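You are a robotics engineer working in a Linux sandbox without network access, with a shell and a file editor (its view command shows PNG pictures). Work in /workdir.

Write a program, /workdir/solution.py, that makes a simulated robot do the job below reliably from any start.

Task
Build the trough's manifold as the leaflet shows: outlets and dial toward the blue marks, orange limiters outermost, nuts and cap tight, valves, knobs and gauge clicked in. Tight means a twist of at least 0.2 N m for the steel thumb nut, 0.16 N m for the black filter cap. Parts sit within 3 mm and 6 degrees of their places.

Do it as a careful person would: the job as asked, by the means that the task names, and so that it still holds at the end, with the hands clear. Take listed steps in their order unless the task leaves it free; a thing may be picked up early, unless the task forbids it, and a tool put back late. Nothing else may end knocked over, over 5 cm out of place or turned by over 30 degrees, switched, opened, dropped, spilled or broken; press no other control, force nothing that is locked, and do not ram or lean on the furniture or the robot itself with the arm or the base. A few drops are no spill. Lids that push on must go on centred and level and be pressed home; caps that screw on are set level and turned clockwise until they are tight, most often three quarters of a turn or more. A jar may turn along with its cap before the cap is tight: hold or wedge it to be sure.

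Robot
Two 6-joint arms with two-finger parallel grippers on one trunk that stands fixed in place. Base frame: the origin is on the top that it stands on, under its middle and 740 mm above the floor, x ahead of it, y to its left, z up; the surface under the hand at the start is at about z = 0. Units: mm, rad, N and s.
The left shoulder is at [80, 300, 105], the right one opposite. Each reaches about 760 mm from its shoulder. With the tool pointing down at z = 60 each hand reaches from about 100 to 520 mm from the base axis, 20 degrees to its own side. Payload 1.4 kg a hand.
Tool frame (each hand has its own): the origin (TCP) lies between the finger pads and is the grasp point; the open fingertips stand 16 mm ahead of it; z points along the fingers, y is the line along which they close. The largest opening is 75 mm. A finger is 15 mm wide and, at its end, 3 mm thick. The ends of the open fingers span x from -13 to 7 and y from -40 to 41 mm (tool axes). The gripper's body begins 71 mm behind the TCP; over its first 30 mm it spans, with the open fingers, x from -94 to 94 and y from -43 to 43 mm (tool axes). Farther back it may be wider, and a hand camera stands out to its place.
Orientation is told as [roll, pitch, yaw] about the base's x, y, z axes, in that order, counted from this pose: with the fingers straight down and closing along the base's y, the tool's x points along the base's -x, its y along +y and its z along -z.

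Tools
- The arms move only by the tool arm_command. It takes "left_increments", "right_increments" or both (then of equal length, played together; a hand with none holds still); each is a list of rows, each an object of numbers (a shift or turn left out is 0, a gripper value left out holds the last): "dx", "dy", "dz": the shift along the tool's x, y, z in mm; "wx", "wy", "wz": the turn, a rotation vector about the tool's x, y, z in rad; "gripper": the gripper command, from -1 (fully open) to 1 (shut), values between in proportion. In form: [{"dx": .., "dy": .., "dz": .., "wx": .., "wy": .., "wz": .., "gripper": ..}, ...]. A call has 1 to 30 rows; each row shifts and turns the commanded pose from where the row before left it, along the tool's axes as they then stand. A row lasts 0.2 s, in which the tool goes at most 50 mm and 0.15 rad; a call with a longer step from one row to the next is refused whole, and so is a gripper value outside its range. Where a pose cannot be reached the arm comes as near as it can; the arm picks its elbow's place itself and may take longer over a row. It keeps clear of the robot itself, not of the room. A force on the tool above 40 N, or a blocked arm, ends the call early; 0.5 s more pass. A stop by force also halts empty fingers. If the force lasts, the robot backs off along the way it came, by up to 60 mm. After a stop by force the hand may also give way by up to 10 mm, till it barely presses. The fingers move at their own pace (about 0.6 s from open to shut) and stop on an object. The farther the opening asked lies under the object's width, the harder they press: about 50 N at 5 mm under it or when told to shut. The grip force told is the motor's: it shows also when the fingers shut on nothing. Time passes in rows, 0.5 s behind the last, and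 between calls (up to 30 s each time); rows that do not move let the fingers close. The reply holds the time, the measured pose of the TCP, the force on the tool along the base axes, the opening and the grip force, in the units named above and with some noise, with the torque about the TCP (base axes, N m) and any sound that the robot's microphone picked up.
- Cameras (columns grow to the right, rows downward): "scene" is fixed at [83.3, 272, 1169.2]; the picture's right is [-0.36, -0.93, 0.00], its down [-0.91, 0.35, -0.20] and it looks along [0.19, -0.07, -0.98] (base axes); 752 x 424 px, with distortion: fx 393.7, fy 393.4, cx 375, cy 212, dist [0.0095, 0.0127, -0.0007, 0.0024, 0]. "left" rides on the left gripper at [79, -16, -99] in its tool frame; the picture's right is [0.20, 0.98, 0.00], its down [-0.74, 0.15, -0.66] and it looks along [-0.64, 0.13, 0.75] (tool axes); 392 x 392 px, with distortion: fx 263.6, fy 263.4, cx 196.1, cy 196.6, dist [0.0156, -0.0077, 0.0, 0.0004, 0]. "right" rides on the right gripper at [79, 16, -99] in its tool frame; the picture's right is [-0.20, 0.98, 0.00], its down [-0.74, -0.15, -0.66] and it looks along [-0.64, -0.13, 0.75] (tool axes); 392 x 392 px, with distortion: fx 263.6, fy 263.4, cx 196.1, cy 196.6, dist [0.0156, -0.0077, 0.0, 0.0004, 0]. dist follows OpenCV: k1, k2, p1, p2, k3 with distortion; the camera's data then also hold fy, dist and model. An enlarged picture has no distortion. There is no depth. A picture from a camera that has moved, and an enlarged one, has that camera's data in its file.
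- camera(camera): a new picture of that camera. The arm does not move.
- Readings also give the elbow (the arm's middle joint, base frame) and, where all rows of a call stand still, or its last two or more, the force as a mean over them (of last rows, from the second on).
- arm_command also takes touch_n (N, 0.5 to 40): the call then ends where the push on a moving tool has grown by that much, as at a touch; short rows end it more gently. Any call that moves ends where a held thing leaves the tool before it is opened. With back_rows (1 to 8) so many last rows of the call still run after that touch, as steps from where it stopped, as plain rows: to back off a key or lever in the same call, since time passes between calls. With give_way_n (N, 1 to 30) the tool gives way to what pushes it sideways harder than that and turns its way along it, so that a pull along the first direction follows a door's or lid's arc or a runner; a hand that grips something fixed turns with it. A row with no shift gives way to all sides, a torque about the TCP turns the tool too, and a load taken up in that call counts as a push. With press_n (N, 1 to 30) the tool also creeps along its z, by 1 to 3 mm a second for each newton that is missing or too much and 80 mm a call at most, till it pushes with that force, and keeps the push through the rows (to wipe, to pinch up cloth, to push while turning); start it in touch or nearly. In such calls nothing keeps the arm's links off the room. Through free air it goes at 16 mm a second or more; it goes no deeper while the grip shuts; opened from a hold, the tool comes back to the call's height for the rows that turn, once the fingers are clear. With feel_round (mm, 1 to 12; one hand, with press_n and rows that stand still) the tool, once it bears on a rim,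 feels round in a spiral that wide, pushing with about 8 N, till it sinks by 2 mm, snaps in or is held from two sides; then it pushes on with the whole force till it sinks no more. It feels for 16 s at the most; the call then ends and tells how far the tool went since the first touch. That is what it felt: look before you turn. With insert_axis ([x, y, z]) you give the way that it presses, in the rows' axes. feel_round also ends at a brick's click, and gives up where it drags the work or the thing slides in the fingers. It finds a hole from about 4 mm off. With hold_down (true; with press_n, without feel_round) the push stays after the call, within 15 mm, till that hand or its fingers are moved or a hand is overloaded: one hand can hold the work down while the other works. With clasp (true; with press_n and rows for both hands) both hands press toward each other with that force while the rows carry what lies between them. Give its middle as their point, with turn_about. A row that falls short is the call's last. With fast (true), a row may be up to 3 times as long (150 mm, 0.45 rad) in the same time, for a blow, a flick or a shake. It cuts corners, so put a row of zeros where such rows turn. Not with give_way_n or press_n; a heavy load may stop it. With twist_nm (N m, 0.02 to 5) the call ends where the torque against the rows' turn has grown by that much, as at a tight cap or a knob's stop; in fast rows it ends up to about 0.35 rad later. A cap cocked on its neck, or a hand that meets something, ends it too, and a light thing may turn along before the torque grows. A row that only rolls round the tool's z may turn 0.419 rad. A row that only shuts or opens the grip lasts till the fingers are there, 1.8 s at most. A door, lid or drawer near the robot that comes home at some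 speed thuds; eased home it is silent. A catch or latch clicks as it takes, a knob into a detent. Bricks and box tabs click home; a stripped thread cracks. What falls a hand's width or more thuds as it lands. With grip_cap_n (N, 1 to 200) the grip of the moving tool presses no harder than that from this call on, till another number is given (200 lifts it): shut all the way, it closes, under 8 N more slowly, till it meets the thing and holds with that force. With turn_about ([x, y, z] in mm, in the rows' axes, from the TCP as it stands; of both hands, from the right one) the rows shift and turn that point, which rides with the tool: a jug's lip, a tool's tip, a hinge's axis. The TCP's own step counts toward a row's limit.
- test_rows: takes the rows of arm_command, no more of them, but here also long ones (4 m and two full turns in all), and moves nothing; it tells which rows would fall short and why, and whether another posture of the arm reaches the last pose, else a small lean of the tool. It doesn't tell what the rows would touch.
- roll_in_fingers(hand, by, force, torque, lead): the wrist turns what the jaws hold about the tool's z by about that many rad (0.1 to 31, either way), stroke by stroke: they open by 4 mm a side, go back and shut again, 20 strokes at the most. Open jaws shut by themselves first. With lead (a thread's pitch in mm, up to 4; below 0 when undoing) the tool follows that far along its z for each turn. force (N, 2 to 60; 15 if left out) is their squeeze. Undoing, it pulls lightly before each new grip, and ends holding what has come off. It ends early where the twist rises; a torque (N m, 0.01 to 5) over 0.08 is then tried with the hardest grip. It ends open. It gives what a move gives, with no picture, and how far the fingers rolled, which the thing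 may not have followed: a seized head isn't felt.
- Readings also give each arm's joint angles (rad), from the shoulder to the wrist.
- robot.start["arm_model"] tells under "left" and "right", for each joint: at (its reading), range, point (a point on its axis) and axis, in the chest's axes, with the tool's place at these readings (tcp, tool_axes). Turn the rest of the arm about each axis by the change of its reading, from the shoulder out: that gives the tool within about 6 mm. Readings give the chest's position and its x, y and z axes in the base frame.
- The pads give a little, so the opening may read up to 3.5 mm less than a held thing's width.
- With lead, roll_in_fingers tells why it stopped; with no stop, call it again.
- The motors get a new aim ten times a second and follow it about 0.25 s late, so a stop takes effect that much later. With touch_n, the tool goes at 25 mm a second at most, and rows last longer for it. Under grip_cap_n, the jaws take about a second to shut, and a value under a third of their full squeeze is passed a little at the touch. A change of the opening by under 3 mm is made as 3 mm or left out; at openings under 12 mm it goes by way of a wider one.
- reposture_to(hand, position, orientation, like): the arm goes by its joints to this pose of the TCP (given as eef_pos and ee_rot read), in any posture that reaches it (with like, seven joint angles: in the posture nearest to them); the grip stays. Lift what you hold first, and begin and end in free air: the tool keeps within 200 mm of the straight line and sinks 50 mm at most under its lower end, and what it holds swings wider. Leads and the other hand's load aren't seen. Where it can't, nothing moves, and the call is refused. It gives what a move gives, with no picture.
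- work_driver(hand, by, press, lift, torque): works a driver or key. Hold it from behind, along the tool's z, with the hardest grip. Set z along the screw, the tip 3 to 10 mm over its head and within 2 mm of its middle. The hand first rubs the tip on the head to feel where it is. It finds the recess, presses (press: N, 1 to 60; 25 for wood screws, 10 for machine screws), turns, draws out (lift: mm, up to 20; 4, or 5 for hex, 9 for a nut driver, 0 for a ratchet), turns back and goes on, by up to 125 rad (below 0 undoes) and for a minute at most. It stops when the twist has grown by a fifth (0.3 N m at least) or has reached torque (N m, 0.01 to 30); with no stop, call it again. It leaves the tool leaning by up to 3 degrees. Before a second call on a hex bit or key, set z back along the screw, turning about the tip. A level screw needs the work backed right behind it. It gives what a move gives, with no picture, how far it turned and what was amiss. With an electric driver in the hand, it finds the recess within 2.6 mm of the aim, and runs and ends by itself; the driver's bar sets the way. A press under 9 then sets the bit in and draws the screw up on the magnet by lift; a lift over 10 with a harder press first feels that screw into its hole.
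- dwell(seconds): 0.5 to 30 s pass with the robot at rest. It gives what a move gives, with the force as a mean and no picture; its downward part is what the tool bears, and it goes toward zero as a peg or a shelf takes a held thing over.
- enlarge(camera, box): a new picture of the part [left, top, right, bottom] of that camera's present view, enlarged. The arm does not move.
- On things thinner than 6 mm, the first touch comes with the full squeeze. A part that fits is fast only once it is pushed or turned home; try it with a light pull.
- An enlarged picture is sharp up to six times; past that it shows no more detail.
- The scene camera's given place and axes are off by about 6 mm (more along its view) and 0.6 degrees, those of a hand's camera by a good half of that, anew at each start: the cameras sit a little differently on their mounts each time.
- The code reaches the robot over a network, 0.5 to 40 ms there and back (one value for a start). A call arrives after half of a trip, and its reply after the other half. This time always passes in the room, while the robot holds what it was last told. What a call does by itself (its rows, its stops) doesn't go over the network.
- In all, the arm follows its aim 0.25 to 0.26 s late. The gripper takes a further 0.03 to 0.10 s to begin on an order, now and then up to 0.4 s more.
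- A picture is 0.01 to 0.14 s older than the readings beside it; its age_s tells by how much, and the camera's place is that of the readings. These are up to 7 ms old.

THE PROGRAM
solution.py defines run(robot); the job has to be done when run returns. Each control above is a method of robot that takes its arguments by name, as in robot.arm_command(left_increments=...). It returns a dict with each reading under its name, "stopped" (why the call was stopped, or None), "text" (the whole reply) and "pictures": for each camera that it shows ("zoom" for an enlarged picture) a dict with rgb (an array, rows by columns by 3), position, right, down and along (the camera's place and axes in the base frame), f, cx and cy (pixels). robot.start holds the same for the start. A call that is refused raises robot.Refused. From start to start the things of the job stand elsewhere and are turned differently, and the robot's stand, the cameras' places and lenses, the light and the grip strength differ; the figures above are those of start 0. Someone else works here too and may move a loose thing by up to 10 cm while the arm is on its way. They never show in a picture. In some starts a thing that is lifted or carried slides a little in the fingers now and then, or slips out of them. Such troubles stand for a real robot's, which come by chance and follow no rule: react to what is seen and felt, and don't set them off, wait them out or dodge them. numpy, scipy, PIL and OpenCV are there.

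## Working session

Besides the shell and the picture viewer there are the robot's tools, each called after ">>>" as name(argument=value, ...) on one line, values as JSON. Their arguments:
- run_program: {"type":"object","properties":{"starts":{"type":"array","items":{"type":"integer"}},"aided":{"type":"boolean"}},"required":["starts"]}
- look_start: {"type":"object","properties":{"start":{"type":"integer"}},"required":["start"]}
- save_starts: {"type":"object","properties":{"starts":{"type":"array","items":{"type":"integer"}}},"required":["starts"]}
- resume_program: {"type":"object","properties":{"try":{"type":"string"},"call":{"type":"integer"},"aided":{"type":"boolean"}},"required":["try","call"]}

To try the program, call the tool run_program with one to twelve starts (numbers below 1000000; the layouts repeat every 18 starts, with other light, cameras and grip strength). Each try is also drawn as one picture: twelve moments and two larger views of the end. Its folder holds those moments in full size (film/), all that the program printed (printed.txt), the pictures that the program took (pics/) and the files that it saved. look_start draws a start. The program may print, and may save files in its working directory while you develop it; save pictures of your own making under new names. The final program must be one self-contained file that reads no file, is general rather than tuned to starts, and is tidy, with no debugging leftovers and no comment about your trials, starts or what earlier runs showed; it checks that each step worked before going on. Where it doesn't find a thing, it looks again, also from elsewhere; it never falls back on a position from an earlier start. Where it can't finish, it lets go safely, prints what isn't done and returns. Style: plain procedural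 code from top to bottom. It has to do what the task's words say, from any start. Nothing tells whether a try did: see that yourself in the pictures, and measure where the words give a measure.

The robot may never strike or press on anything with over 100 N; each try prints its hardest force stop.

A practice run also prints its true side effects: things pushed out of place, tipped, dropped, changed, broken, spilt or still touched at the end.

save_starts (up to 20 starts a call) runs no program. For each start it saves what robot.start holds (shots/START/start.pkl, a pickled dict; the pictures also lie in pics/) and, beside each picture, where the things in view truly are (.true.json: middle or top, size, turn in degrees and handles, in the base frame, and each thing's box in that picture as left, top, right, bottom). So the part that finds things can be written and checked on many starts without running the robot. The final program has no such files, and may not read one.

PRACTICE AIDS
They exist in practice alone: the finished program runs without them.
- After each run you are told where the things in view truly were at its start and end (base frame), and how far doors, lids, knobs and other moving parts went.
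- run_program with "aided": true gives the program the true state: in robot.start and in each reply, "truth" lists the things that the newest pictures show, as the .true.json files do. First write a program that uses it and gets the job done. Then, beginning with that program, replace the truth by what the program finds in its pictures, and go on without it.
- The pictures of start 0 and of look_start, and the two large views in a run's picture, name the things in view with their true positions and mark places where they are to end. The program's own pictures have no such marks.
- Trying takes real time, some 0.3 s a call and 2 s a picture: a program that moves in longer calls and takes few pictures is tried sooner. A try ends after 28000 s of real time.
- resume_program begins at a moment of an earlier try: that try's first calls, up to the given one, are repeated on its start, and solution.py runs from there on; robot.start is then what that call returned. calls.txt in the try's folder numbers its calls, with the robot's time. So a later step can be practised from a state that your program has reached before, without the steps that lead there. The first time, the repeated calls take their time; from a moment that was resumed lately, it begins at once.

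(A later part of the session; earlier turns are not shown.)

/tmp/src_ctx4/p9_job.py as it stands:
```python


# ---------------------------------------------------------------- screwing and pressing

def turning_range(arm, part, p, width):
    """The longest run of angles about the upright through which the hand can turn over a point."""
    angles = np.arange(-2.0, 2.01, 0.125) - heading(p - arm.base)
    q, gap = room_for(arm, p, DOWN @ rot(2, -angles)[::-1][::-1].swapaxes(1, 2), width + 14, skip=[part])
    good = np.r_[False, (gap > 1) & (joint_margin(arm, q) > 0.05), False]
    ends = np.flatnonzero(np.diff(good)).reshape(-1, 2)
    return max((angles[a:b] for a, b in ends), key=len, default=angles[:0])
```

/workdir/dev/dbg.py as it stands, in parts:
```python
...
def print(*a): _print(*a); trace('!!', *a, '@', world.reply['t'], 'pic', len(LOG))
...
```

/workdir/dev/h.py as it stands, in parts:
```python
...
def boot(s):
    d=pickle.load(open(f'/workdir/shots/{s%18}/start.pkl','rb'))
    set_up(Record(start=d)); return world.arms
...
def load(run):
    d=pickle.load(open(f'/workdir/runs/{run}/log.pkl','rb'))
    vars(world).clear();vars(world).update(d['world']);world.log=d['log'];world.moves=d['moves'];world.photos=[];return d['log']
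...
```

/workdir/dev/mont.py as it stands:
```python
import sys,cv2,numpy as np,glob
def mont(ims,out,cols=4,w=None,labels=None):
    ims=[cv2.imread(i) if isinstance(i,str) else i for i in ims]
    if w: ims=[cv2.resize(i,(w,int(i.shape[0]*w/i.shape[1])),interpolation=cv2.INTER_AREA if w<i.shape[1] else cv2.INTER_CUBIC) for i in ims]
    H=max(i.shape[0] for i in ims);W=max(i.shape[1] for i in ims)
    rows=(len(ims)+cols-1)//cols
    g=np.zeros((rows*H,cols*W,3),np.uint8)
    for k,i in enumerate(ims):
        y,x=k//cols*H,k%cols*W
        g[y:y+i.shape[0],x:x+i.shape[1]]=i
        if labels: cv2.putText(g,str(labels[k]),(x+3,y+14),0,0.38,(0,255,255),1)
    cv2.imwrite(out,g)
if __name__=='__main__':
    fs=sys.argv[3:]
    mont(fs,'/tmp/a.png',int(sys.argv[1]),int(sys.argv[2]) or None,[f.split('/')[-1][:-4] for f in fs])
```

```bash
cd /workdir && cat src/p8_handle.py src/p9_job.py
```

```text
# ---------------------------------------------------------------- taking parts

def levelled(R):
    """A lying part's axes, turned about its z so that its x points down."""
    return R @ rot(2, heading(-R[2]))


def note_rest(part, p, R):
    """Keeps where a part rests on the bench."""
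    if part.kind == "pipe":
        R = rot(2, heading(R[:, 0]))
    elif abs(R[2, 2]) > 0.95 and part.kind != "gauge":
        R = np.eye(3) if R[2, 2] > 0 else DOWN
    elif abs(R[2, 2]) < 0.8:
        R = levelled(R)
    part.p, part.R, part.seat = p, R, None


def close_up_of(arm, kind, p, R, spare):
    if kind == "pipe":
        return close_up(arm, p + R @ [0, OUTLET_Y[0], 40], 110)
    return close_up(arm, middle_of(kind, p, R), length(SIZES[kind]) / 2 + spare)


def seen_at(arm, kind, p, R, within=8, covers=(), height_doubt=1.5):
    """The fit of a part in a close-up of the pose at which it is expected."""
    view = close_up_of(arm, kind, p, R, 6 + within)
    tilt = 0.012 if abs(R[2, 2]) > 0.95 else 0.04
    fit = find_shape(view, SHAPES[kind], [(p, R)], within, [6, 6, height_doubt, tilt, tilt, 0.1], covers)
    trace("  see", kind, fit.p - p, round(fit.share, 2), round(fit.colour, 2), round(fit.count))
    return fit


def lose(part, last):
    """Notes that a part is somewhere near the place where it last was."""
    part.p, part.last = None, last * [1, 1, 0]


def photograph(point):
    """Takes new photos of the bench round a point."""
    world.photos = []
    for arm in world.arms:
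        sweep(arm, bench_cells(point, 300), 4, world.pipe)


def search(part):
    """Finds a part that is not where it was, first near that place, then all over the bench."""
    last = part.last
    if part.kind == "pipe":
        photograph(last)
        return find_pipe()
    arms = sorted(world.arms, key=lambda arm: length(arm.base - last))
    for arm, radius, count in [(arms[0], 130, 2), (arms[0], 220, 4), (arms[1], 220, 3),
                               (arms[0], 2000, 12), (arms[1], 2000, 12)]:
        world.sightings = []
        sweep(arm, bench_cells(last, radius), count, part)
        for sighting in sorted(world.sightings, key=lambda s: -s.weight):
            p, R = sighted_pose(sighting)
            if sighting.kind == part.kind and not is_known(middle_of(part.kind, p, R)):
                trace("  found", part.kind, p, sighting.tilt)
                return note_rest(part, p, R)
    raise Trouble("a %s is lost" % part.kind)


def gripped(pose, grip):
    """The tool's pose for a grip on a part at a pose."""
    return pose[0] + pose[1] @ grip.p, pose[1] @ grip.R


def come_near(arm, p, R, opening=None):
    """Takes the hand to a little way before a pose, from where its camera sees what lies there."""
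    backs = np.array([p - back * R[:, 2] + lift * Z for back, lift in ((42, 4), (30, 16), (15, 30))])
    q, gap = room_for(arm, backs, R, max(arm.width, opening or 0), load_balls(arm))
    q = q[(gap > 3) & (joint_margin(arm, q) > 0.01)]
    travel(arm, q[0] if len(q) else over(arm, solve(arm, p, R), HOVER), opening)
    rest(0.5)


def come_down(arm, p, R):
    poise(arm, p, R, 8, 2)
    sink(arm, p[2])
    trace("  down", (arm.p - p) @ R)


def shut_on(arm, part, width):
    """Shuts the fingers and checks that they have met something of that width."""
    set_opening(arm, 0, GRIPS[part.kind][1])
    trace("  gripped", part.kind, arm.width, arm.squeeze)
    if abs(arm.width + 1.5 - width) > 4:
        raise Trouble("the fingers missed the %s" % part.kind)


def take(part, move):
    """Looks at a part from near by, grips it and lifts it."""
    arm, grip = move.arm, move.grip
    come_near(arm, *gripped(move.start, grip), grip.width + 16)
    fit = seen_at(arm, part.kind, part.p, part.R)
    if not is_clear(fit):
        lose(part, part.p)
        raise Trouble("the %s is not where it had been" % part.kind)
    before = part.R
    note_rest(part, fit.p, fit.R)
    start = part.p, part.R @ before.T @ move.start[1]
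    come_down(arm, *gripped(start, grip))
    shut_on(arm, part, grip.width)
    arm.held = Record(part=part, p=(start[0] - arm.p) @ arm.R, R=arm.R.T @ start[1], width=arm.width, origin=start)
    part.p = None
    rise(arm, HOVER)
    rest(0.5)
    measure_held(arm)


def held_pose(arm):
    return arm.p + arm.R @ arm.held.p, arm.R @ arm.held.R


def hand_pose(arm, p, R):
    """The tool's pose that puts the held part at a pose."""
    R = R @ arm.held.R.T
    return p - R @ arm.held.p, R


def is_empty(arm):
    return arm.width < 0.5 * arm.held.width


def measure_held(arm):
    """Sees how the part sits in the fingers, in which it may have slid or turned."""
    held, kind = arm.held, arm.held.part.kind
    if is_empty(arm):
        raise Trouble("the %s slipped out of the fingers" % kind)
    view = close_up_of(arm, kind, *held_pose(arm), 12)
    view.p, view.R = (view.p - view.tool_p) @ view.tool_R, view.tool_R.T @ view.R
    view.tool_p, view.tool_R = np.zeros(3), np.eye(3)
    spread = [3, 3, 3, 0.03, 0.06, 0.03]
    fit = find_shape(view, SHAPES[kind], [(held.p, held.R)], 6, spread)
    if fit.share < 0.7:
        turns = rot(1, np.arange(-0.6, 0.61, 0.15))
        slid = find_shape(view, SHAPES[kind], [(12 * Z + T @ (held.p - 12 * Z), T @ held.R) for T in turns], 14, spread)
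        fit = slid if slid.share > fit.share + 0.08 else fit
    trace("  held", fit.p - held.p, (turn_vector(fit.R @ held.R.T) * 1000).round(), round(fit.share, 2), round(fit.count), arm.width)
    if fit.share < 0.45:
        raise Trouble("the %s sits badly in the fingers" % kind)
    held.p, held.R = fit.p, fit.R


# ---------------------------------------------------------------- setting parts down

def let_go(arm, spare=11):
    """Opens the fingers a little and goes up."""
    if arm.held:
        part = arm.held.part
        part.p, part.R = held_pose(arm)
    if arm.squeeze > 4:
        set_opening(arm, min(arm.width + spare, 75))
    arm.held = None
    rise(arm, HOVER)
    rest(0.5)


def lay_down(arm, p, R):
    """Sets the held part on the bench."""
    part = arm.held.part
    travel(arm, over(arm, solve(arm, *hand_pose(arm, p, R)), HOVER))
    rest(0.5)
    measure_held(arm)
    hand_p, hand_R = hand_pose(arm, p, R)
    poise(arm, hand_p, hand_R, 8, 5)
    sink(arm, hand_p[2] - 1.5, tries=2)
    let_go(arm, 15)
    note_rest(part, np.r_[part.p[:2], p[2]], part.R)


def fetch(parts, goals):
    """Gets one of these parts into a hand that can take it to one of the goals. Returns that move."""
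    for part in parts:
        if part.p is None:
            search(part)
    for _ in range(4):
        move, final = best_of(direct_move(part, goals) for part in parts), True
        if move is None or move.merit < 1.5:
            relay = best_of(relay_move(part, goals, 2.0) for part in ([move.part] if move else parts))
            if relay and (move is None or relay.merit > move.merit + 0.3):
                move, final = relay, False
        if move is None:
            break
        trace(move.part.kind, move.arm.name, round(move.merit, 1), "final" if final else "relay", move.part.p,
              round(tilt_of(-move.start[1] @ move.grip.R)), round(tilt_of(-move.goal[1] @ move.grip.R)), world.reply["t"])
        take(move.part, move)
        if final:
            return move
        lay_down(move.arm, *move.goal)
    raise Trouble("no hand can take the %s to its place" % parts[0].kind)


# ---------------------------------------------------------------- setting parts in

def assembly(with_board=False):
    """All that has been set on the board and can be seen, as (shape, p, R)."""
    built = [(SHAPES[part.kind], part.p, part.R) for part in world.parts if part.placed and part.kind != "limiter"]
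    return built + [(SHAPES["board"], world.board.p, world.board.R)] * with_board


def site_at(y, z):
    """A point on the line through the studs, with the shape of the things round it."""
    point, R = on_board(0, y, z), world.board.R
    things = assembly(with_board=y in LUG_Y or not world.pipe.placed)
    form = joined([(form, (p - point) @ R, R.T @ axes) for form, p, axes in things], 200)
    return Record(form=form, p=point, R=R, expected=point, doubt=5, radius=52, feet=np.zeros((1, 3)))


def measure_site(arm, site, cover):
    """Corrects a site's pose by a close-up, so that it agrees with where this hand is taken to be."""
    view = close_up(arm, site.p, site.radius)
    spread = [site.doubt, site.doubt, min(site.doubt, 2), 0.005, 0.005, 0.007]
    fit = find_shape(view, site.form, [(site.expected, world.board.R)], 2 * site.doubt, spread, [cover])
    trace("  site", fit.p - site.p, (turn_vector(fit.R @ site.R.T) * 1000).round(), round(fit.share, 2), round(fit.count))
    if fit.share > 0.45 and fit.count > 30:
        site.p, site.R = fit.p, fit.R
        if site.doubt > 1:
            site.expected, site.doubt = fit.p, 1
    elif site.doubt > 1:
        world.board.in_doubt = True
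        raise Trouble("the board is not where it had been")


def depths_in(arm, site):
    """How far each foot of the held part has gone below a site."""
    p, R = held_pose(arm)
    return (site.p - p + site.feet @ (site.R - R).T)[:, 2]


def rock(arm):
    """Turns the held pipe to and fro about the upright, so that a lug that bears on its stud slips over it."""
    turns = rot(2, 0.09 * np.sin(np.arange(1, 25) * np.pi / 6) * np.linspace(0.6, 1, 24))
    glide(arm, solve(arm, arm.p, turns @ arm.R), push=0.7 * WEIGHTS["pipe"])


def set_in(arm, site, R, depth):
    """Lowers the held part by about depth into a site, and tries anew where it stays on the rim."""
    come_near(arm, *hand_pose(arm, site.p, R))
    entry = min(depth, 6)
    for offset in (0, 0, 2 * X, -2 * X, 2 * Y, -2 * Y):
        for within in (4, 1):
            measure_held(arm)
            measure_site(arm, site, (SHAPES[arm.held.part.kind], *held_pose(arm)))
            poise(arm, *hand_pose(arm, site.p + offset, site.R @ world.board.R.T @ R), 7, within)
        sink(arm, arm.p[2] + depths_in(arm, site).mean() - entry, tries=2)
        trace("  entry", depths_in(arm, site))
        if len(site.feet) > 1 and depths_in(arm, site).min() < 3.5:
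            rock(arm)
            trace("  rocked", depths_in(arm, site))
        if depths_in(arm, site).min() > 3:
            if depth > entry + 1:
                glide(arm, line_to(arm, arm.p + (depths_in(arm, site).mean() - depth) * Z, step=4), push=1, stride=5)
                trace("  depth", depths_in(arm, site))
            if depths_in(arm, site).min() > depth - 6:
                return
        rise(arm, 14 + depths_in(arm, site).max())
    raise Trouble("the %s does not go in" % arm.held.part.kind)


# ---------------------------------------------------------------- setting parts on their sites

# For each kind, from the board's top: the rim that its foot passes, how far past it the hand takes it,
# where the foot then rests, and where it sits in the end.
HEIGHTS = {"pipe": (24, 24, 0, 0), "nut": (24, 10, 11.5, 4.3), "filter": (53, 18, 26, 26), "cap": (53, 4, 48.7, 44),
           "limiter": (54, 6, 26, 26), "valve": (54, 6, 46, 45), "knob": (82, 8, 73, 72), "gauge": (54, 6, 46, 45)}


def stand(part, y, height):
    """Notes that a part stands upright on the line through the studs."""
    yaw = heading(part.R[:, 0]) if part.kind == "gauge" else heading(world.board.R[:, 0])
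    part.seat, part.p, part.R = (y, height), on_board(0, y, height), rot(2, yaw)


def seen_standing(arm, part):
    """Sees a part against the things round its site. Returns its foot as this hand sees it, or None."""
    (y, height), (_, _, loose, home) = part.seat, HEIGHTS[part.kind]
    site = site_at(y, height)
    measure_site(arm, site, (SHAPES[part.kind], part.p, part.R))
    fit = seen_at(arm, part.kind, site.p, part.R, 5, [(site.form, site.p, site.R)], 3)
    ray = unit(fit.p - camera_pose(arm, arm.read)[0])
    off = fit.p - site.p
    off -= ray * (off[:2] @ ray[:2]) / (ray[:2] @ ray[:2] + 0.05)
    trace("  stands", off, round(height + off[2], 1), round(tilt_of(fit.R), 1), round(np.degrees(heading(fit.R[:, 0] @ site.R)), 1))
    if fit.share > 0.45 and fit.colour > 0.3 and length(off[:2]) < 2.5 and home - 3 < height + off[2] < loose + 3:
        part.R = world.board.R @ site.R.T @ fit.R
        stand(part, y, height + off[2])
        return site.p + off[2] * Z


def check_standing(arm, part):
    """Makes sure that a part stands on its site, if need be with a look from straight above."""
    if seen_standing(arm, part) is None and seen_standing(look_at(part.p, 150), part) is None:
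        lose(part, part.p)
        raise Trouble("the %s does not stand in its place" % part.kind)


def set_on(step):
    """Brings a part to its site and lets go of it there."""
    rim, depth, loose, _ = HEIGHTS[step.kind]
    move = fetch(loose_parts(step.kind, step.colour), spun(on_board(0, step.y, rim - depth), world.board.R))
    set_in(move.arm, site_at(step.y, rim), move.goal[1], depth)
    let_go(move.arm)
    step.part = move.part
    stand(step.part, step.y, loose)
    check_standing(move.arm, step.part)


def set_pipe_on(step):
    """Sets the pipe over both studs, its outlets toward the blue marks."""
    pipe, (rim, depth, _, _) = world.pipe, HEIGHTS["pipe"]
    move = fetch([pipe], only(world.board.p, world.board.R))
    site = site_at(0, rim)
    site.radius, site.feet = 150, np.outer(LUG_Y, Y)
    set_in(move.arm, site, world.board.R, depth)
    let_go(move.arm)
    stand(pipe, 0, 0)
    for y in LUG_Y:
        arm, site = look_at(on_board(0, y, 10), 170, from_way=unit(Z - 0.7 * X)), site_at(y, 0)
        site.radius = 80
        measure_site(arm, site, (SHAPES["pipe"], pipe.p, pipe.R))
        form = joined([(SHAPES["pipe"], -y * Y, np.eye(3))])
        fit = find_shape(close_up(arm, site.p, 80), form, [(site.p, site.R)], 8, [4, 4, 2, 0.01, 0.01, 0.02])
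        trace("  lug", fit.p - site.p, round(fit.share, 2), round(fit.count))
        if fit.share < 0.45 or length(fit.p - site.p) > 4.5:
            raise Trouble("the pipe does not lie over both studs")
    step.part = pipe


# ---------------------------------------------------------------- screwing and pressing

YAW_STEP = 0.1
# For each threaded kind: its pitch, the turn in rad that is more than enough, and the twist in N m that it needs.
THREADS = {"nut": (1.0, 70, 0.2), "cap": (1.5, 35, 0.16)}


def grip_point(part, foot):
    return foot + (GRIPS[part.kind][2] + 16) * Z


def turning_runs(part, foot, width):
    """The runs of yaws through which an open hand can turn clockwise round a standing part."""
    runs, p = [], grip_point(part, foot)
    for arm in world.arms:
        yaws = heading(p - arm.base) + np.arange(2, -2.01, -YAW_STEP)
        q, gap = room_for(arm, p, rot(2, yaws) @ DOWN, width + 11, skip=[part])
        margin = joint_margin(arm, q)
        ends = np.flatnonzero(np.diff(np.r_[False, (gap > 1.5) & (margin > 0.04), False]))
        ease = np.minimum(gap / 9, 1) + np.minimum(margin / 0.3, 1) - length(p - arm.base) / 500
        runs += [Record(arm=arm, yaws=yaws[a:b], ease=ease[a:b]) for a, b in ends.reshape(-1, 2)]
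    if not runs:
        raise Trouble("no hand can reach the %s from above" % part.kind)
    return runs


def come_over(arm, part, yaw, width):
    """Brings the open hand over a standing part and sees it. Returns the point at which to grip it."""
    come_near(arm, grip_point(part, part.p), rot(2, yaw) @ DOWN, width + 11)
    foot = seen_standing(arm, part)
    if foot is None:
        check_standing(look_at(part.p, 150), part)
        raise Trouble("the %s was not seen from the hand" % part.kind)
    return grip_point(part, foot)


def twist_of(arm):
    """The twist against a clockwise turn in N m, as told and as the lag of the roll joint shows it."""
    return np.array([world.reply[arm.name + "_ft_torque"][2], (arm.aim - arm.read)[5] * STIFFNESS[5] / 1000])


def turn_stroke(arm, part, p, yaws, lowest):
    """Turns the open hand back, grips and turns clockwise. Returns how often the twist was felt to be enough."""
    (width, squeeze, _), (pitch, _, needed) = GRIPS[part.kind], THREADS[part.kind]
    path = solve(arm, p, rot(2, yaws) @ DOWN)
    glide(arm, np.vstack([path[path[:, 5] < arm.q[5]][::-1], path[:3]]))
    idle, felt = twist_of(arm), 0
    shut_on(arm, part, width)
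    for piece in np.array_split(yaws[3:], len(yaws) // 9 + 1):
        p[2] = max(p[2] - pitch * len(piece) * YAW_STEP / (2 * np.pi), lowest)
        try:
            glide(arm, solve(arm, p, rot(2, piece) @ DOWN), push=2)
        except Trouble as trouble:
            trace("   stop", trouble)
            felt += 1
            break
        trace("   twist", (twist_of(arm) - idle) * 100, idle * 100, arm.p - p)
        felt += (twist_of(arm) - idle).min() > 1.1 * needed
        if felt == 2:
            break
    set_opening(arm, width + 11)
    return felt


def screw_tight(part):
    """Turns a nut or the cap down until it sits on its seat and the twist is enough."""
    width, home, enough = GRIPS[part.kind][0], HEIGHTS[part.kind][3], THREADS[part.kind][1]
    runs = turning_runs(part, on_board(0, part.seat[0], home), width)
    run = max(runs, key=lambda run: len(run.yaws) + run.ease.mean())
    arm, yaws = run.arm, run.yaws
    trace("screw", part.kind, arm.name, len(yaws))
    if len(yaws) < 8:
        raise Trouble("there is no room to turn the %s" % part.kind)
    p = come_over(arm, part, yaws[len(yaws) // 2], width)
    lowest, felt = p[2] - part.seat[1] + home, 0
    come_down(arm, p, rot(2, yaws[len(yaws) // 2]) @ DOWN)
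    for _ in range(int(enough / YAW_STEP / (len(yaws) - 3))):
        felt += turn_stroke(arm, part, p, yaws, lowest)
        if felt >= 2:
            break
    let_go(arm)
    stand(part, part.seat[0], home + (p[2] - lowest))
    check_standing(arm, part)
    if felt < 2 or part.seat[1] > home + 1.8:
        raise Trouble("the %s is not tight" % part.kind)


def press_home(arm, part):
    """Presses the gripped part down until it clicks, tries it with a light pull and lets go."""
    q, world.heard = arm.q.copy(), ""
    for force in (8, 14, 20, 25, 30, 34):
        push_down(arm, q, force)
        clicked = "snap" in world.heard or "click" in world.heard
        if clicked:
            break
    push_down(arm, q, 0)
    q, height = arm.q.copy(), arm.p[2]
    push_down(arm, q, -3)
    fast = arm.p[2] - height < 3.5
    trace("  pressed", force, clicked, round(arm.p[2] - height, 1))
    push_down(arm, q, 0)
    let_go(arm)
    if not (clicked or fast):
        raise Trouble("the %s did not click in" % part.kind)
    check_standing(arm, part)


def click_in(part):
    """Grips a valve or knob from above and presses it home."""
    width = GRIPS[part.kind][0]
    run = max(turning_runs(part, part.p, width), key=lambda run: run.ease.max())
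    yaw = run.yaws[run.ease.argmax()]
    come_down(run.arm, come_over(run.arm, part, yaw, width), rot(2, yaw) @ DOWN)
    shut_on(run.arm, part, width)
    press_home(run.arm, part)


# ---------------------------------------------------------------- the gauge

def find_dial(gauge):
    """Looks at one face of the standing gauge, and makes its x point out of the white dial."""
    head = gauge.p + 42 * Z
    arm = look_at(head, 170, from_way=unit(0.8 * Z - gauge.R[:, 0] * np.sign(gauge.R[0, 0] + 1e-9)))
    foot = seen_standing(arm, gauge)
    if foot is None:
        raise Trouble("the gauge was not seen")
    view = close_up(arm, foot + 42 * Z, 30)
    side = unit(view.p - head) @ gauge.R[:, 0]
    face = apply(rot(0, np.arange(12) * np.pi / 6), [10.8 * np.sign(side), 0, 9])
    pixels = project(view, foot + 42 * Z + face @ gauge.R.T)
    white = sample(colours_of(arm, view.rgb)["white"], pixels[None]).mean()
    trace("  dial", round(side, 2), round(white, 2))
    if abs(side) < 0.3:
        raise Trouble("the gauge's face was not seen")
    if (white > 0.4) != (side > 0):
        gauge.R = gauge.R @ rot(2, np.pi)


def dial_miss(gauge):
    """The turn that would bring the dial toward the blue marks."""
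    return wrap(heading(-world.board.R[:, 0]) - heading(gauge.R[:, 0]))


def gauge_grips(gauge):
    """The ways to grip the standing gauge across its faces or its rim, and how far each can turn it."""
    grips = []
    for width, quarter in ((21.4, 1), (40, 0)):
        for run in turning_runs(gauge, gauge.p, 40):
            for yaw in heading(gauge.R[:, 0]) + np.arange(quarter - 6, 7, 2) * np.pi / 2:
                if run.yaws[-1] <= yaw <= run.yaws[0]:
                    for miss in dial_miss(gauge) + np.array([-2, 0, 2]) * np.pi:
                        by = np.clip(yaw + miss, run.yaws[-1], run.yaws[0]) - yaw
                        cost = 9 * abs(miss - by) + 0.1 * abs(by) + width / 100 - 0.1 * run.ease.mean()
                        grips.append(Record(arm=run.arm, yaw=yaw, width=width, by=by, cost=cost))
    if not grips:
        raise Trouble("no hand can turn the gauge")
    return grips


def aim_gauge(gauge):
    """Turns the gauge in its socket until the dial faces the marks, then presses it home."""
    find_dial(gauge)
    for _ in range(6):
        grip = min(gauge_grips(gauge), key=lambda grip: grip.cost)
        arm, before = grip.arm, dial_miss(gauge)
        p = come_over(arm, gauge, grip.yaw, grip.width)
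        trace("gauge", arm.name, round(grip.yaw, 2), grip.width, round(grip.by, 2), round(before, 3), round(dial_miss(gauge), 3))
        come_down(arm, p, rot(2, grip.yaw - wrap(dial_miss(gauge) - before)) @ DOWN)
        shut_on(arm, gauge, grip.width)
        yaws = grip.yaw + np.linspace(0, grip.by, int(abs(grip.by) / YAW_STEP) + 2)
        glide(arm, solve(arm, p, rot(2, yaws[1:]) @ DOWN))
        gauge.R = rot(2, grip.by + wrap(dial_miss(gauge) - before)) @ gauge.R
        if abs(dial_miss(gauge)) < 0.02:
            press_home(arm, gauge)
            break
        let_go(arm)
    else:
        raise Trouble("the gauge does not turn")
    find_dial(gauge)
    if abs(dial_miss(gauge)) > 0.08:
        raise Trouble("the dial does not face the marks")


# ---------------------------------------------------------------- the job

def leaflet_steps():
    order = [("pipe", "brass", 0)] + [("nut", "grey", y) for y in LUG_Y]
    order += [("filter", "grey", FILTER_Y), ("cap", "black", FILTER_Y)]
    order += [("limiter", colour, y) for colour, y in zip(("orange", "green", "green", "orange"), OUTLET_Y)]
    order += [("valve", "grey", y) for y in OUTLET_Y] + [("knob", "blue", y) for y in OUTLET_Y]
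    order += [("gauge", "black", GAUGE_Y)]
    return [Record(kind=kind, colour=colour, y=y, part=None) for kind, colour, y in order]


def do_step(step):
    """Sets a part on its site, unless it stands there already, and fastens it."""
    if step.part is None or step.part.p is None:
        set_pipe_on(step) if step.kind == "pipe" else set_on(step)
    if step.kind in THREADS:
        screw_tight(step.part)
    elif step.kind in ("valve", "knob"):
        click_in(step.part)
    elif step.kind == "gauge":
        aim_gauge(step.part)
    stand(step.part, step.y, HEIGHTS[step.kind][3])
    step.part.placed = True


def find_board_again():
    """Finds the board with all that stands on it after it has been moved."""
    before = world.board
    photograph(before.p)
    find_board()
    measure_board()
    for part in world.parts:
        if part.p is not None and part.seat and length(part.p - before.p - before.R @ np.r_[0, part.seat]) < 1:
            part.p, part.R = on_board(0, *part.seat), world.board.R @ before.R.T @ part.R


def free_hands():
    """Leaves both hands empty and in free air; what is still held goes back to where it was taken."""
    for arm in world.arms:
        if arm.held and is_empty(arm):
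            lose(arm.held.part, arm.p)
            arm.held = None
        if clearance(arm, arm.q, arm.width, load_balls(arm)) < 15:
            rise(arm, HOVER) if arm.held else let_go(arm)
        if arm.held:
            lay_down(arm, *arm.held.origin)


def persist(action, *arguments):
    """Does something, and begins it anew from a safe state where it goes wrong."""
    for attempt in range(8):
        try:
            if attempt:
                free_hands()
                if world.board is not None and world.board.in_doubt:
                    find_board_again()
            return action(*arguments)
        except Trouble as trouble:
            print("Setback:", trouble)
    raise Trouble("too many setbacks")


def stand_clear():
    free_hands()
    for arm in world.arms:
        park(arm)


def run(robot):
    set_up(robot)
    steps = leaflet_steps()
    try:
        persist(survey)
        while steps:
            persist(do_step, steps[0])
            steps.pop(0)
        print("The manifold is built.")
    except Trouble:
        print("Not done:", ", ".join("%s %s" % (step.colour, step.kind) for step in steps))
    try:
        persist(stand_clear)
    except Trouble:
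        print("The hands could not be drawn back.")
```

```bash
cd /workdir && cat dev/dbg.py dev/h.py dev/tr.py dev/cks.py dev/e6.py; ls ck runs | head -80
```

```text
# ================= development only
import pickle, time, os, glob, traceback
np.set_printoptions(precision=1, suppress=True, linewidth=200)
LOG, MOVES = [], []
_out = open('trace.txt', 'w', buffering=1)
_print = print
def trace(*a): _print(*a, file=_out)
def print(*a): _print(*a); trace('!!', *a, '@', world.reply['t'], 'pic', len(LOG))
_view_of = view_of
def view_of(arm, picture):
    v = _view_of(arm, picture)
    pic = dict(picture); pic['rgb'] = cv2.imencode('.jpg', picture['rgb'], [cv2.IMWRITE_JPEG_QUALITY, 97, cv2.IMWRITE_JPEG_SAMPLING_FACTOR, cv2.IMWRITE_JPEG_SAMPLING_FACTOR_444])[1]
    LOG.append(dict(arm=arm.name, pic=pic, width=arm.width, errors=arm.errors.copy(), wood=arm.wood.copy(), t=world.reply['t'], tag=getattr(world, 'tag', None),
                    held=arm.held and (arm.held.part.kind, arm.held.p, arm.held.R)))
    v.index = len(LOG) - 1
    return v
_close_up = close_up
def close_up(*a, **k):
    v = _close_up(*a, **k); LOG[-1]['range'] = v.range
    return v
_find_shape = find_shape
def find_shape(view, form, poses, within, spread, covers=(), tries=3):
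    fit = _find_shape(view, form, poses, within, spread, covers, tries)
    LOG[view.index].setdefault('fits', []).append(dict(form=form, poses=poses if len(poses) < 12 else poses[:1], within=within, spread=spread, covers=covers, fit=fit, cam=(view.p, view.R, view.tool_p, view.tool_R)))
    if world.pipe is not None: _out.write('#%d' % view.index)
    return fit
_take_readings = take_readings
def take_readings(reply):
    _take_readings(reply)
    MOVES.append(dict({k: v for k, v in reply.items() if k != 'pictures'}, aims=[a.aim for a in world.arms], reads=[a.read for a in world.arms], tag=getattr(world, 'tag', None)))
    for l in reply['text'].split('\n'):
        if l.startswith('heard'): trace('   ', l)
def frozen():
    return {k: v for k, v in vars(world).items() if k not in ('robot', 'photos', 'heard')}
def save():
    pickle.dump(dict(world=frozen(), log=LOG, moves=MOVES), open('log.pkl', 'wb'))
def _key(r): return np.r_[r['t'], r['left_eef_pos'], r['right_eef_pos']]
def checkpoint(name):
    rest(0.5)
    run = os.path.basename(os.getcwd())
    trace('=== CHECKPOINT', name, 't', world.reply['t'], 'cpu', round(time.process_time()))
    pickle.dump((_key(world.reply), pickle.dumps(frozen())), open(f'/workdir/ck/{run}_{name}.pkl', 'wb'))
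def begin(robot):
    """True if resumed"""
    if robot.start.get('t', 0) < 1:
        set_up(robot); return False
    found = [(pickle.load(open(f, 'rb')), f) for f in sorted(glob.glob('/workdir/ck/*_%s_*.pkl' % os.path.basename(os.getcwd()).split('_')[1]))[::-1]]
    (key, data), f = min(found, key=lambda x: length(x[0][0] - _key(robot.start)))
    _print('resumed', f, length(key - _key(robot.start)).round(1))
    assert length(key - _key(robot.start)) < 3
    vars(world).update(pickle.loads(data)); world.robot = robot; world.photos = []; world.heard = ''
    take_readings(robot.start)
    return True
LIMIT = 99
def run(robot):
    try:
        if not begin(robot):
            world.steps = leaflet_steps(); persist(survey)
        done = 0
        while world.steps and done < LIMIT:
            checkpoint('%02d%s' % (18 - len(world.steps), world.steps[0].kind))
            persist(do_step, world.steps[0]); world.steps.pop(0); done += 1
        checkpoint('%02dend' % (18 - len(world.steps)))
        print('BUILT' if not world.steps else 'LIMIT')
    except Trouble:
        print('NOT DONE', len(world.steps), world.steps[0].kind)
    except Exception:
        print(traceback.format_exc()[-700:])
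    finally:
        save()
    try: persist(stand_clear)
    except Trouble: print('not clear')
"""offline harness"""
import pickle,sys,glob,json,time
sys.path.insert(0,'/workdir/dev')
for _f in sorted(glob.glob('/workdir/src/p*.py')): exec(compile(open(_f).read(),_f,'exec'))
from mont import mont
trace=print
np.set_printoptions(precision=2,suppress=True,linewidth=220)
TRUTH=pickle.load(open('/workdir/dev/truth18.pkl','rb'))
def boot(s):
    d=pickle.load(open(f'/workdir/shots/{s%18}/start.pkl','rb'))
    set_up(Record(start=d)); return world.arms
def armof(n): return world.arms[n=='right']
def overlay(view,items,scale=1):
    im=cv2.resize(view.rgb[:,:,::-1].copy(),None,fx=scale,fy=scale,interpolation=cv2.INTER_CUBIC)
    for item in items:
        pts,px,n=outline(view,*item)
        if len(px)==0: continue
        pl,cl=edges_near(view,px,n,2);met=((abs(pl)<1.4)&(cl>0)).any(1)
        for u,ok in zip(px,met):
            cv2.circle(im,tuple(np.rint(((u+.5)*scale-.5)*16).astype(int)),16,(0,255,0) if ok else (0,0,255),-1,cv2.LINE_AA,4)
    return im

PAL=dict(blue=(255,0,0),green=(0,255,0),orange=(0,80,255),brass=(0,220,255),white=(255,255,255),black=(160,0,160))
def classmap(view):
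    m=colours_of(view.arm,cv2.GaussianBlur(view.rgb,(0,0),0.8));im=np.zeros(view.rgb.shape,np.float32)+m['grey'][...,None]*110
    for k,c in PAL.items(): im=im*(1-m[k][...,None])+m[k][...,None]*c
    return im.astype(np.uint8)
def load(run):
    d=pickle.load(open(f'/workdir/runs/{run}/log.pkl','rb'))
    vars(world).clear();vars(world).update(d['world']);world.log=d['log'];world.moves=d['moves'];world.photos=[];return d['log']
def loadck(name):
    vars(world).clear();vars(world).update(pickle.loads(pickle.load(open(f'/workdir/ck/{name}.pkl','rb'))[1]));world.photos=[]
def fitview(i,k=-1,scale=1):
    v=getview(i);f=world.log[i]['fits'][k];v.p,v.R,v.tool_p,v.tool_R=f['cam'];return v,f
def fitimg(i,k=-1):
    if 'fits' not in world.log[i]: return getview(i).rgb[:,:,::-1].copy()
    v,f=fitview(i,k);return overlay(v,[(f['form'],f['fit'].p,f['fit'].R,f['covers'])])
def sheet(idx,cols=4,w=None,out='/tmp/a.png'): mont([fitimg(i) for i in idx],out,cols,w,[str(i%len(world.log)) for i in idx])
def getview(i,keep=False):
    e=world.log[i];arm=armof(e['arm']);arm.width=e['width'];arm.wood=e['wood']
    if not keep: arm.errors=e['errors'].copy()
    v=view_of(arm,dict(e['pic'],rgb=cv2.imdecode(e['pic']['rgb'],1)));v.index=i;v.tag=e['tag'];v.range=e.get('range',220 if v.f>270 else 300);return v

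KN={'mesh filter':'filter','flow limiter':'limiter','thumb nut':'nut','filter cap':'cap','valve head':'valve','valve knob':'knob','gauge':'gauge'}
def truth_of(s): return [(k,np.array(t['centre']),t) for t in TRUTH[s%18] for n,k in KN.items() if n in t['name']]
"""compact trace: tr.py run [from-step [to-step]]"""
import sys,re
L=open(f'/workdir/runs/{sys.argv[1]}/trace.txt').read().split('\n')
a=int(sys.argv[2]) if len(sys.argv)>2 else 0;b=int(sys.argv[3]) if len(sys.argv)>3 else (a if len(sys.argv)>2 else 99)
step=-1;out=[]
for l in L:
    m=re.match(r'=== CHECKPOINT (\d+)(\w+) t (\S+)',l)
    if m: step=int(m[1])
    if not a<=step<=b: continue
    if m: out.append(f'\n== {m[1]}{m[2]} {m[3]}');continue
    idx=re.findall(r'#(\d+)',l);l=re.sub(r'#\d+','',l).strip();l=re.sub(r'\[ +','[',re.sub(r' +',' ',l)).replace(' ]',']')
    n=[float(x) for x in re.findall(r'-?\d+\.?\d*',l)];i='#'+idx[-1] if idx else ''
    w=l.split(' ')[0]
    if w=='settled': out.append('~')
    elif w=='twist': out.append('' if min(n[:2])<12 else f'T{n[0]:.0f}/{n[1]:.0f}')
    elif w=='held': out.append('h' if max(map(abs,n[:3]))<1.2 and n[6]>.6 else f'{i}h{n[:3]}{max(map(abs,n[3:6])):.0f},{n[6]}'.replace(' ',''))
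    elif w=='site': out.append('s' if max(map(abs,n[:3]))<1.5 and n[6]>.6 and n[7]>45 else f'{i}s{n[:3]}{n[6]},{n[7]:.0f}'.replace(' ',''))
    elif w=='gripped': out.append(f'g{n[0]}')
    elif l: out.append(i+l+';')
print(' '.join(o for o in out if o))
import pickle,glob,sys,os
for f in sorted(glob.glob('/workdir/ck/*.pkl')):
    n=os.path.basename(f)[:-4]
    if len(sys.argv)>1 and not any(n.startswith(a) for a in sys.argv[1:]): continue
    t=pickle.load(open(f,'rb'))[0][0];run='_'.join(n.split('_')[:2])
    c=[l.split() for l in open(f'/workdir/runs/{run}/calls.txt')]
    print(n,t,[l[0] for l in c if l[0].isdigit() and abs(float(l[1])-t)<0.11 and l[3]=='dwell'])
def run(robot):
    begin(robot)
    for arm in world.arms:
        glide(arm, line_to(arm, arm.p + 125 * Z)); send(arm, [PARKED])
    rng = np.random.default_rng(0); res = []
    for arm in world.arms:
        n = 6000
        p = rng.uniform([-40, -60, 15], [260, 560, 110], (n, 3)) * [1, arm.side, 1]
        R = rot(2, rng.uniform(-3.2, 3.2, n)) @ rot(1, rng.uniform(-0.9, 0.9, n)) @ rot(0, rng.uniform(-0.3, 0.3, n)) @ DOWN
        q, gap = room_for(arm, p, R, 40)
        q = q[(gap > -15) & (joint_margin(arm, q) > 0.03)][:260]
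        for g in q:
            way = np.vstack([np.linspace(arm.aim, over(arm, g, 120), 14), np.linspace(over(arm, g, 120), g, 13)[1:]])
            P, RR = tool_pose(arm, way); back = np.swapaxes(RR[:-1], 1, 2)
            rows = [dict(zip(("dx", "dy", "dz", "wx", "wy", "wz"), map(float, r))) for r in np.hstack([apply(back, np.diff(P, axis=0)), turn_vector(back @ RR[1:])])]
            try: r = robot.test_rows(**{arm.name + '_increments': rows})
            except robot.Refused as e: r = dict(text='REF ' + str(e))
            res.append((arm.name, way, r))
    _print({k: v for k, v in res[0][2].items()})
    pickle.dump(res, open('guard.pkl', 'wb'))
ck:
030_start0_00pipe.pkl
030_start0_01nut.pkl
030_start0_02nut.pkl
030_start0_03filter.pkl
030_start0_04cap.pkl
030_start0_05limiter.pkl
030_start0_06limiter.pkl
030_start0_07limiter.pkl
030_start0_08limiter.pkl
030_start7_00pipe.pkl
030_start7_01nut.pkl
030_start7_02nut.pkl
030_start7_03filter.pkl
030_start7_04cap.pkl
030_start7_05limiter.pkl
030_start7_06limiter.pkl
030_start7_07limiter.pkl
030_start7_08limiter.pkl
030_start7_09valve.pkl
030_start7_10valve.pkl
030_start7_11valve.pkl
030_start7_12valve.pkl
030_start7_13knob.pkl
030_start7_14knob.pkl
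030_start7_15knob.pkl
030_start7_16knob.pkl
030_start7_17gauge.pkl
030_start7_18end.pkl

runs:
002_start1
003_start7
004_start7
005_start7
006_start7
007_start1
007_start13
007_start2
008_start2
008_start20
008_start25
008_start38
008_start7
009_start6
010_start6
011_start6
012_start8
013_start0
013_start1
013_start11
013_start17
013_start5
013_start8
014_start0
014_start17
014_start5
015_start0
015_start10
015_start11
015_start17
015_start5
015_start7
016_start0
017_start0
018_start0
019_start0
020_start0
021_start0
022_start0
023_start0
024_start0
025_start0
026_start0
027_start0
028_start0
029_start0
030_start0
030_start7
031_start7
```

```bash
cd /workdir && cat > /tmp/g1.py <<'EOF'
import sys; sys.path.insert(0,'dev')
from h import *
boot(7)
res=pickle.load(open('runs/031_start7/guard.pkl','rb'))
import collections,re
c=collections.Counter(re.sub(r'-?\d+\.?\d*','N',r['text'])[:260] for _,_,r in res)
for k,v in c.most_common(12): print(v,k)
print(res[0][2].keys())
good,bad=pickle.load(open('/tmp/guard.pkl','rb'))
print(len(good),len(bad)); print(bad[0]); print(good[0])
for n,w,r in res:
    if 'body' in r['text']: print(r['text']); break
EOF
python /tmp/g1.py
```

```text
408 every row is in reach
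7 left hand would fall short: row N (row N: the arm would meet the robot's body; short by N mm and N rad; no clear posture reaches the last pose from here; it does with the tool turned by [N, N, N] rad about the base axes)
6 left hand would fall short: row N, N (row N: the arm would meet the robot's body; short by N mm and N rad; no clear posture reaches the last pose from here; it does with the tool turned by [N, N, N] rad about the base axes)
6 right hand would fall short: row N (row N: the arm would meet the robot's body; short by N mm and N rad; no clear posture reaches the last pose from here; it does with the tool turned by [N, N, N] rad about the base axes)
6 right hand would fall short: row N, N, N, N, N, N, N, N, N, N, N, N, N, N, N, N, N, N, N (row N: joint N at its end (N is at the shoulder); short by N mm and N rad; no clear posture reaches the last pose from here)
4 left hand would fall short: row N, N, N, N, N, N, N, N, N, N, N, N, N, N, N, N, N, N, N (row N: the arm would meet the robot's body; short by N mm and N rad; no clear posture reaches the last pose from here; it does with the tool turned by [N, N, N] rad about 
3 left hand would fall short: row N, N, N, N, N, N, N, N, N, N, N, N, N (row N: joint N at its end (N is at the shoulder); short by N mm and N rad; no clear posture reaches the last pose from here; it does with the tool turned by [N, N, N] rad about the base axe
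3 left hand would fall short: row N, N, N, N, N, N, N, N, N, N, N, N, N, N, N, N, N, N, N (row N: joint N at its end (N is at the shoulder); short by N mm and N rad; no clear posture reaches the last pose from here; it does with the tool turned by [N, N, N] rad 
3 right hand would fall short: row N, N, N, N, N, N, N, N, N, N, N (row N: joint N at its end (N is at the shoulder); short by N mm and N rad; another posture of the arm reaches the last pose)
3 right hand would fall short: row N, N, N, N, N, N, N, N, N, N, N, N, N, N, N, N, N, N (row N: joint N at its end (N is at the shoulder); short by N mm and N rad; no clear posture reaches the last pose from here; it does with the tool turned by [N, N, N] rad ab
2 left hand would fall short: row N, N, N (row N: the arm would meet the robot's body; short by N mm and N rad; no clear posture reaches the last pose from here)
2 left hand would fall short: row N (row N: the arm would meet the robot's body; short by N mm and N rad; no clear posture reaches the last pose from here)
dict_keys(['stopped', 'text', 'every row is in reach', 'pictures'])
11570 57
('left', array([-1.21, -1.04,  2.77,  0.82, -0.55, -0.89]), array([-1.21, -1.03,  2.73,  0.85, -0.55, -0.89]))
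('left', array([-0.1 , -0.72,  1.78,  1.38, -0.03, -0.06]))
left hand would fall short: row 23, 24, 25 (row 23: the arm would meet the robot's body; short by 5.0 mm and 0.0 rad; no clear posture reaches the last pose from here; it does with the tool turned by [0.052, 0.244, -0.035] rad about the base axes)
```

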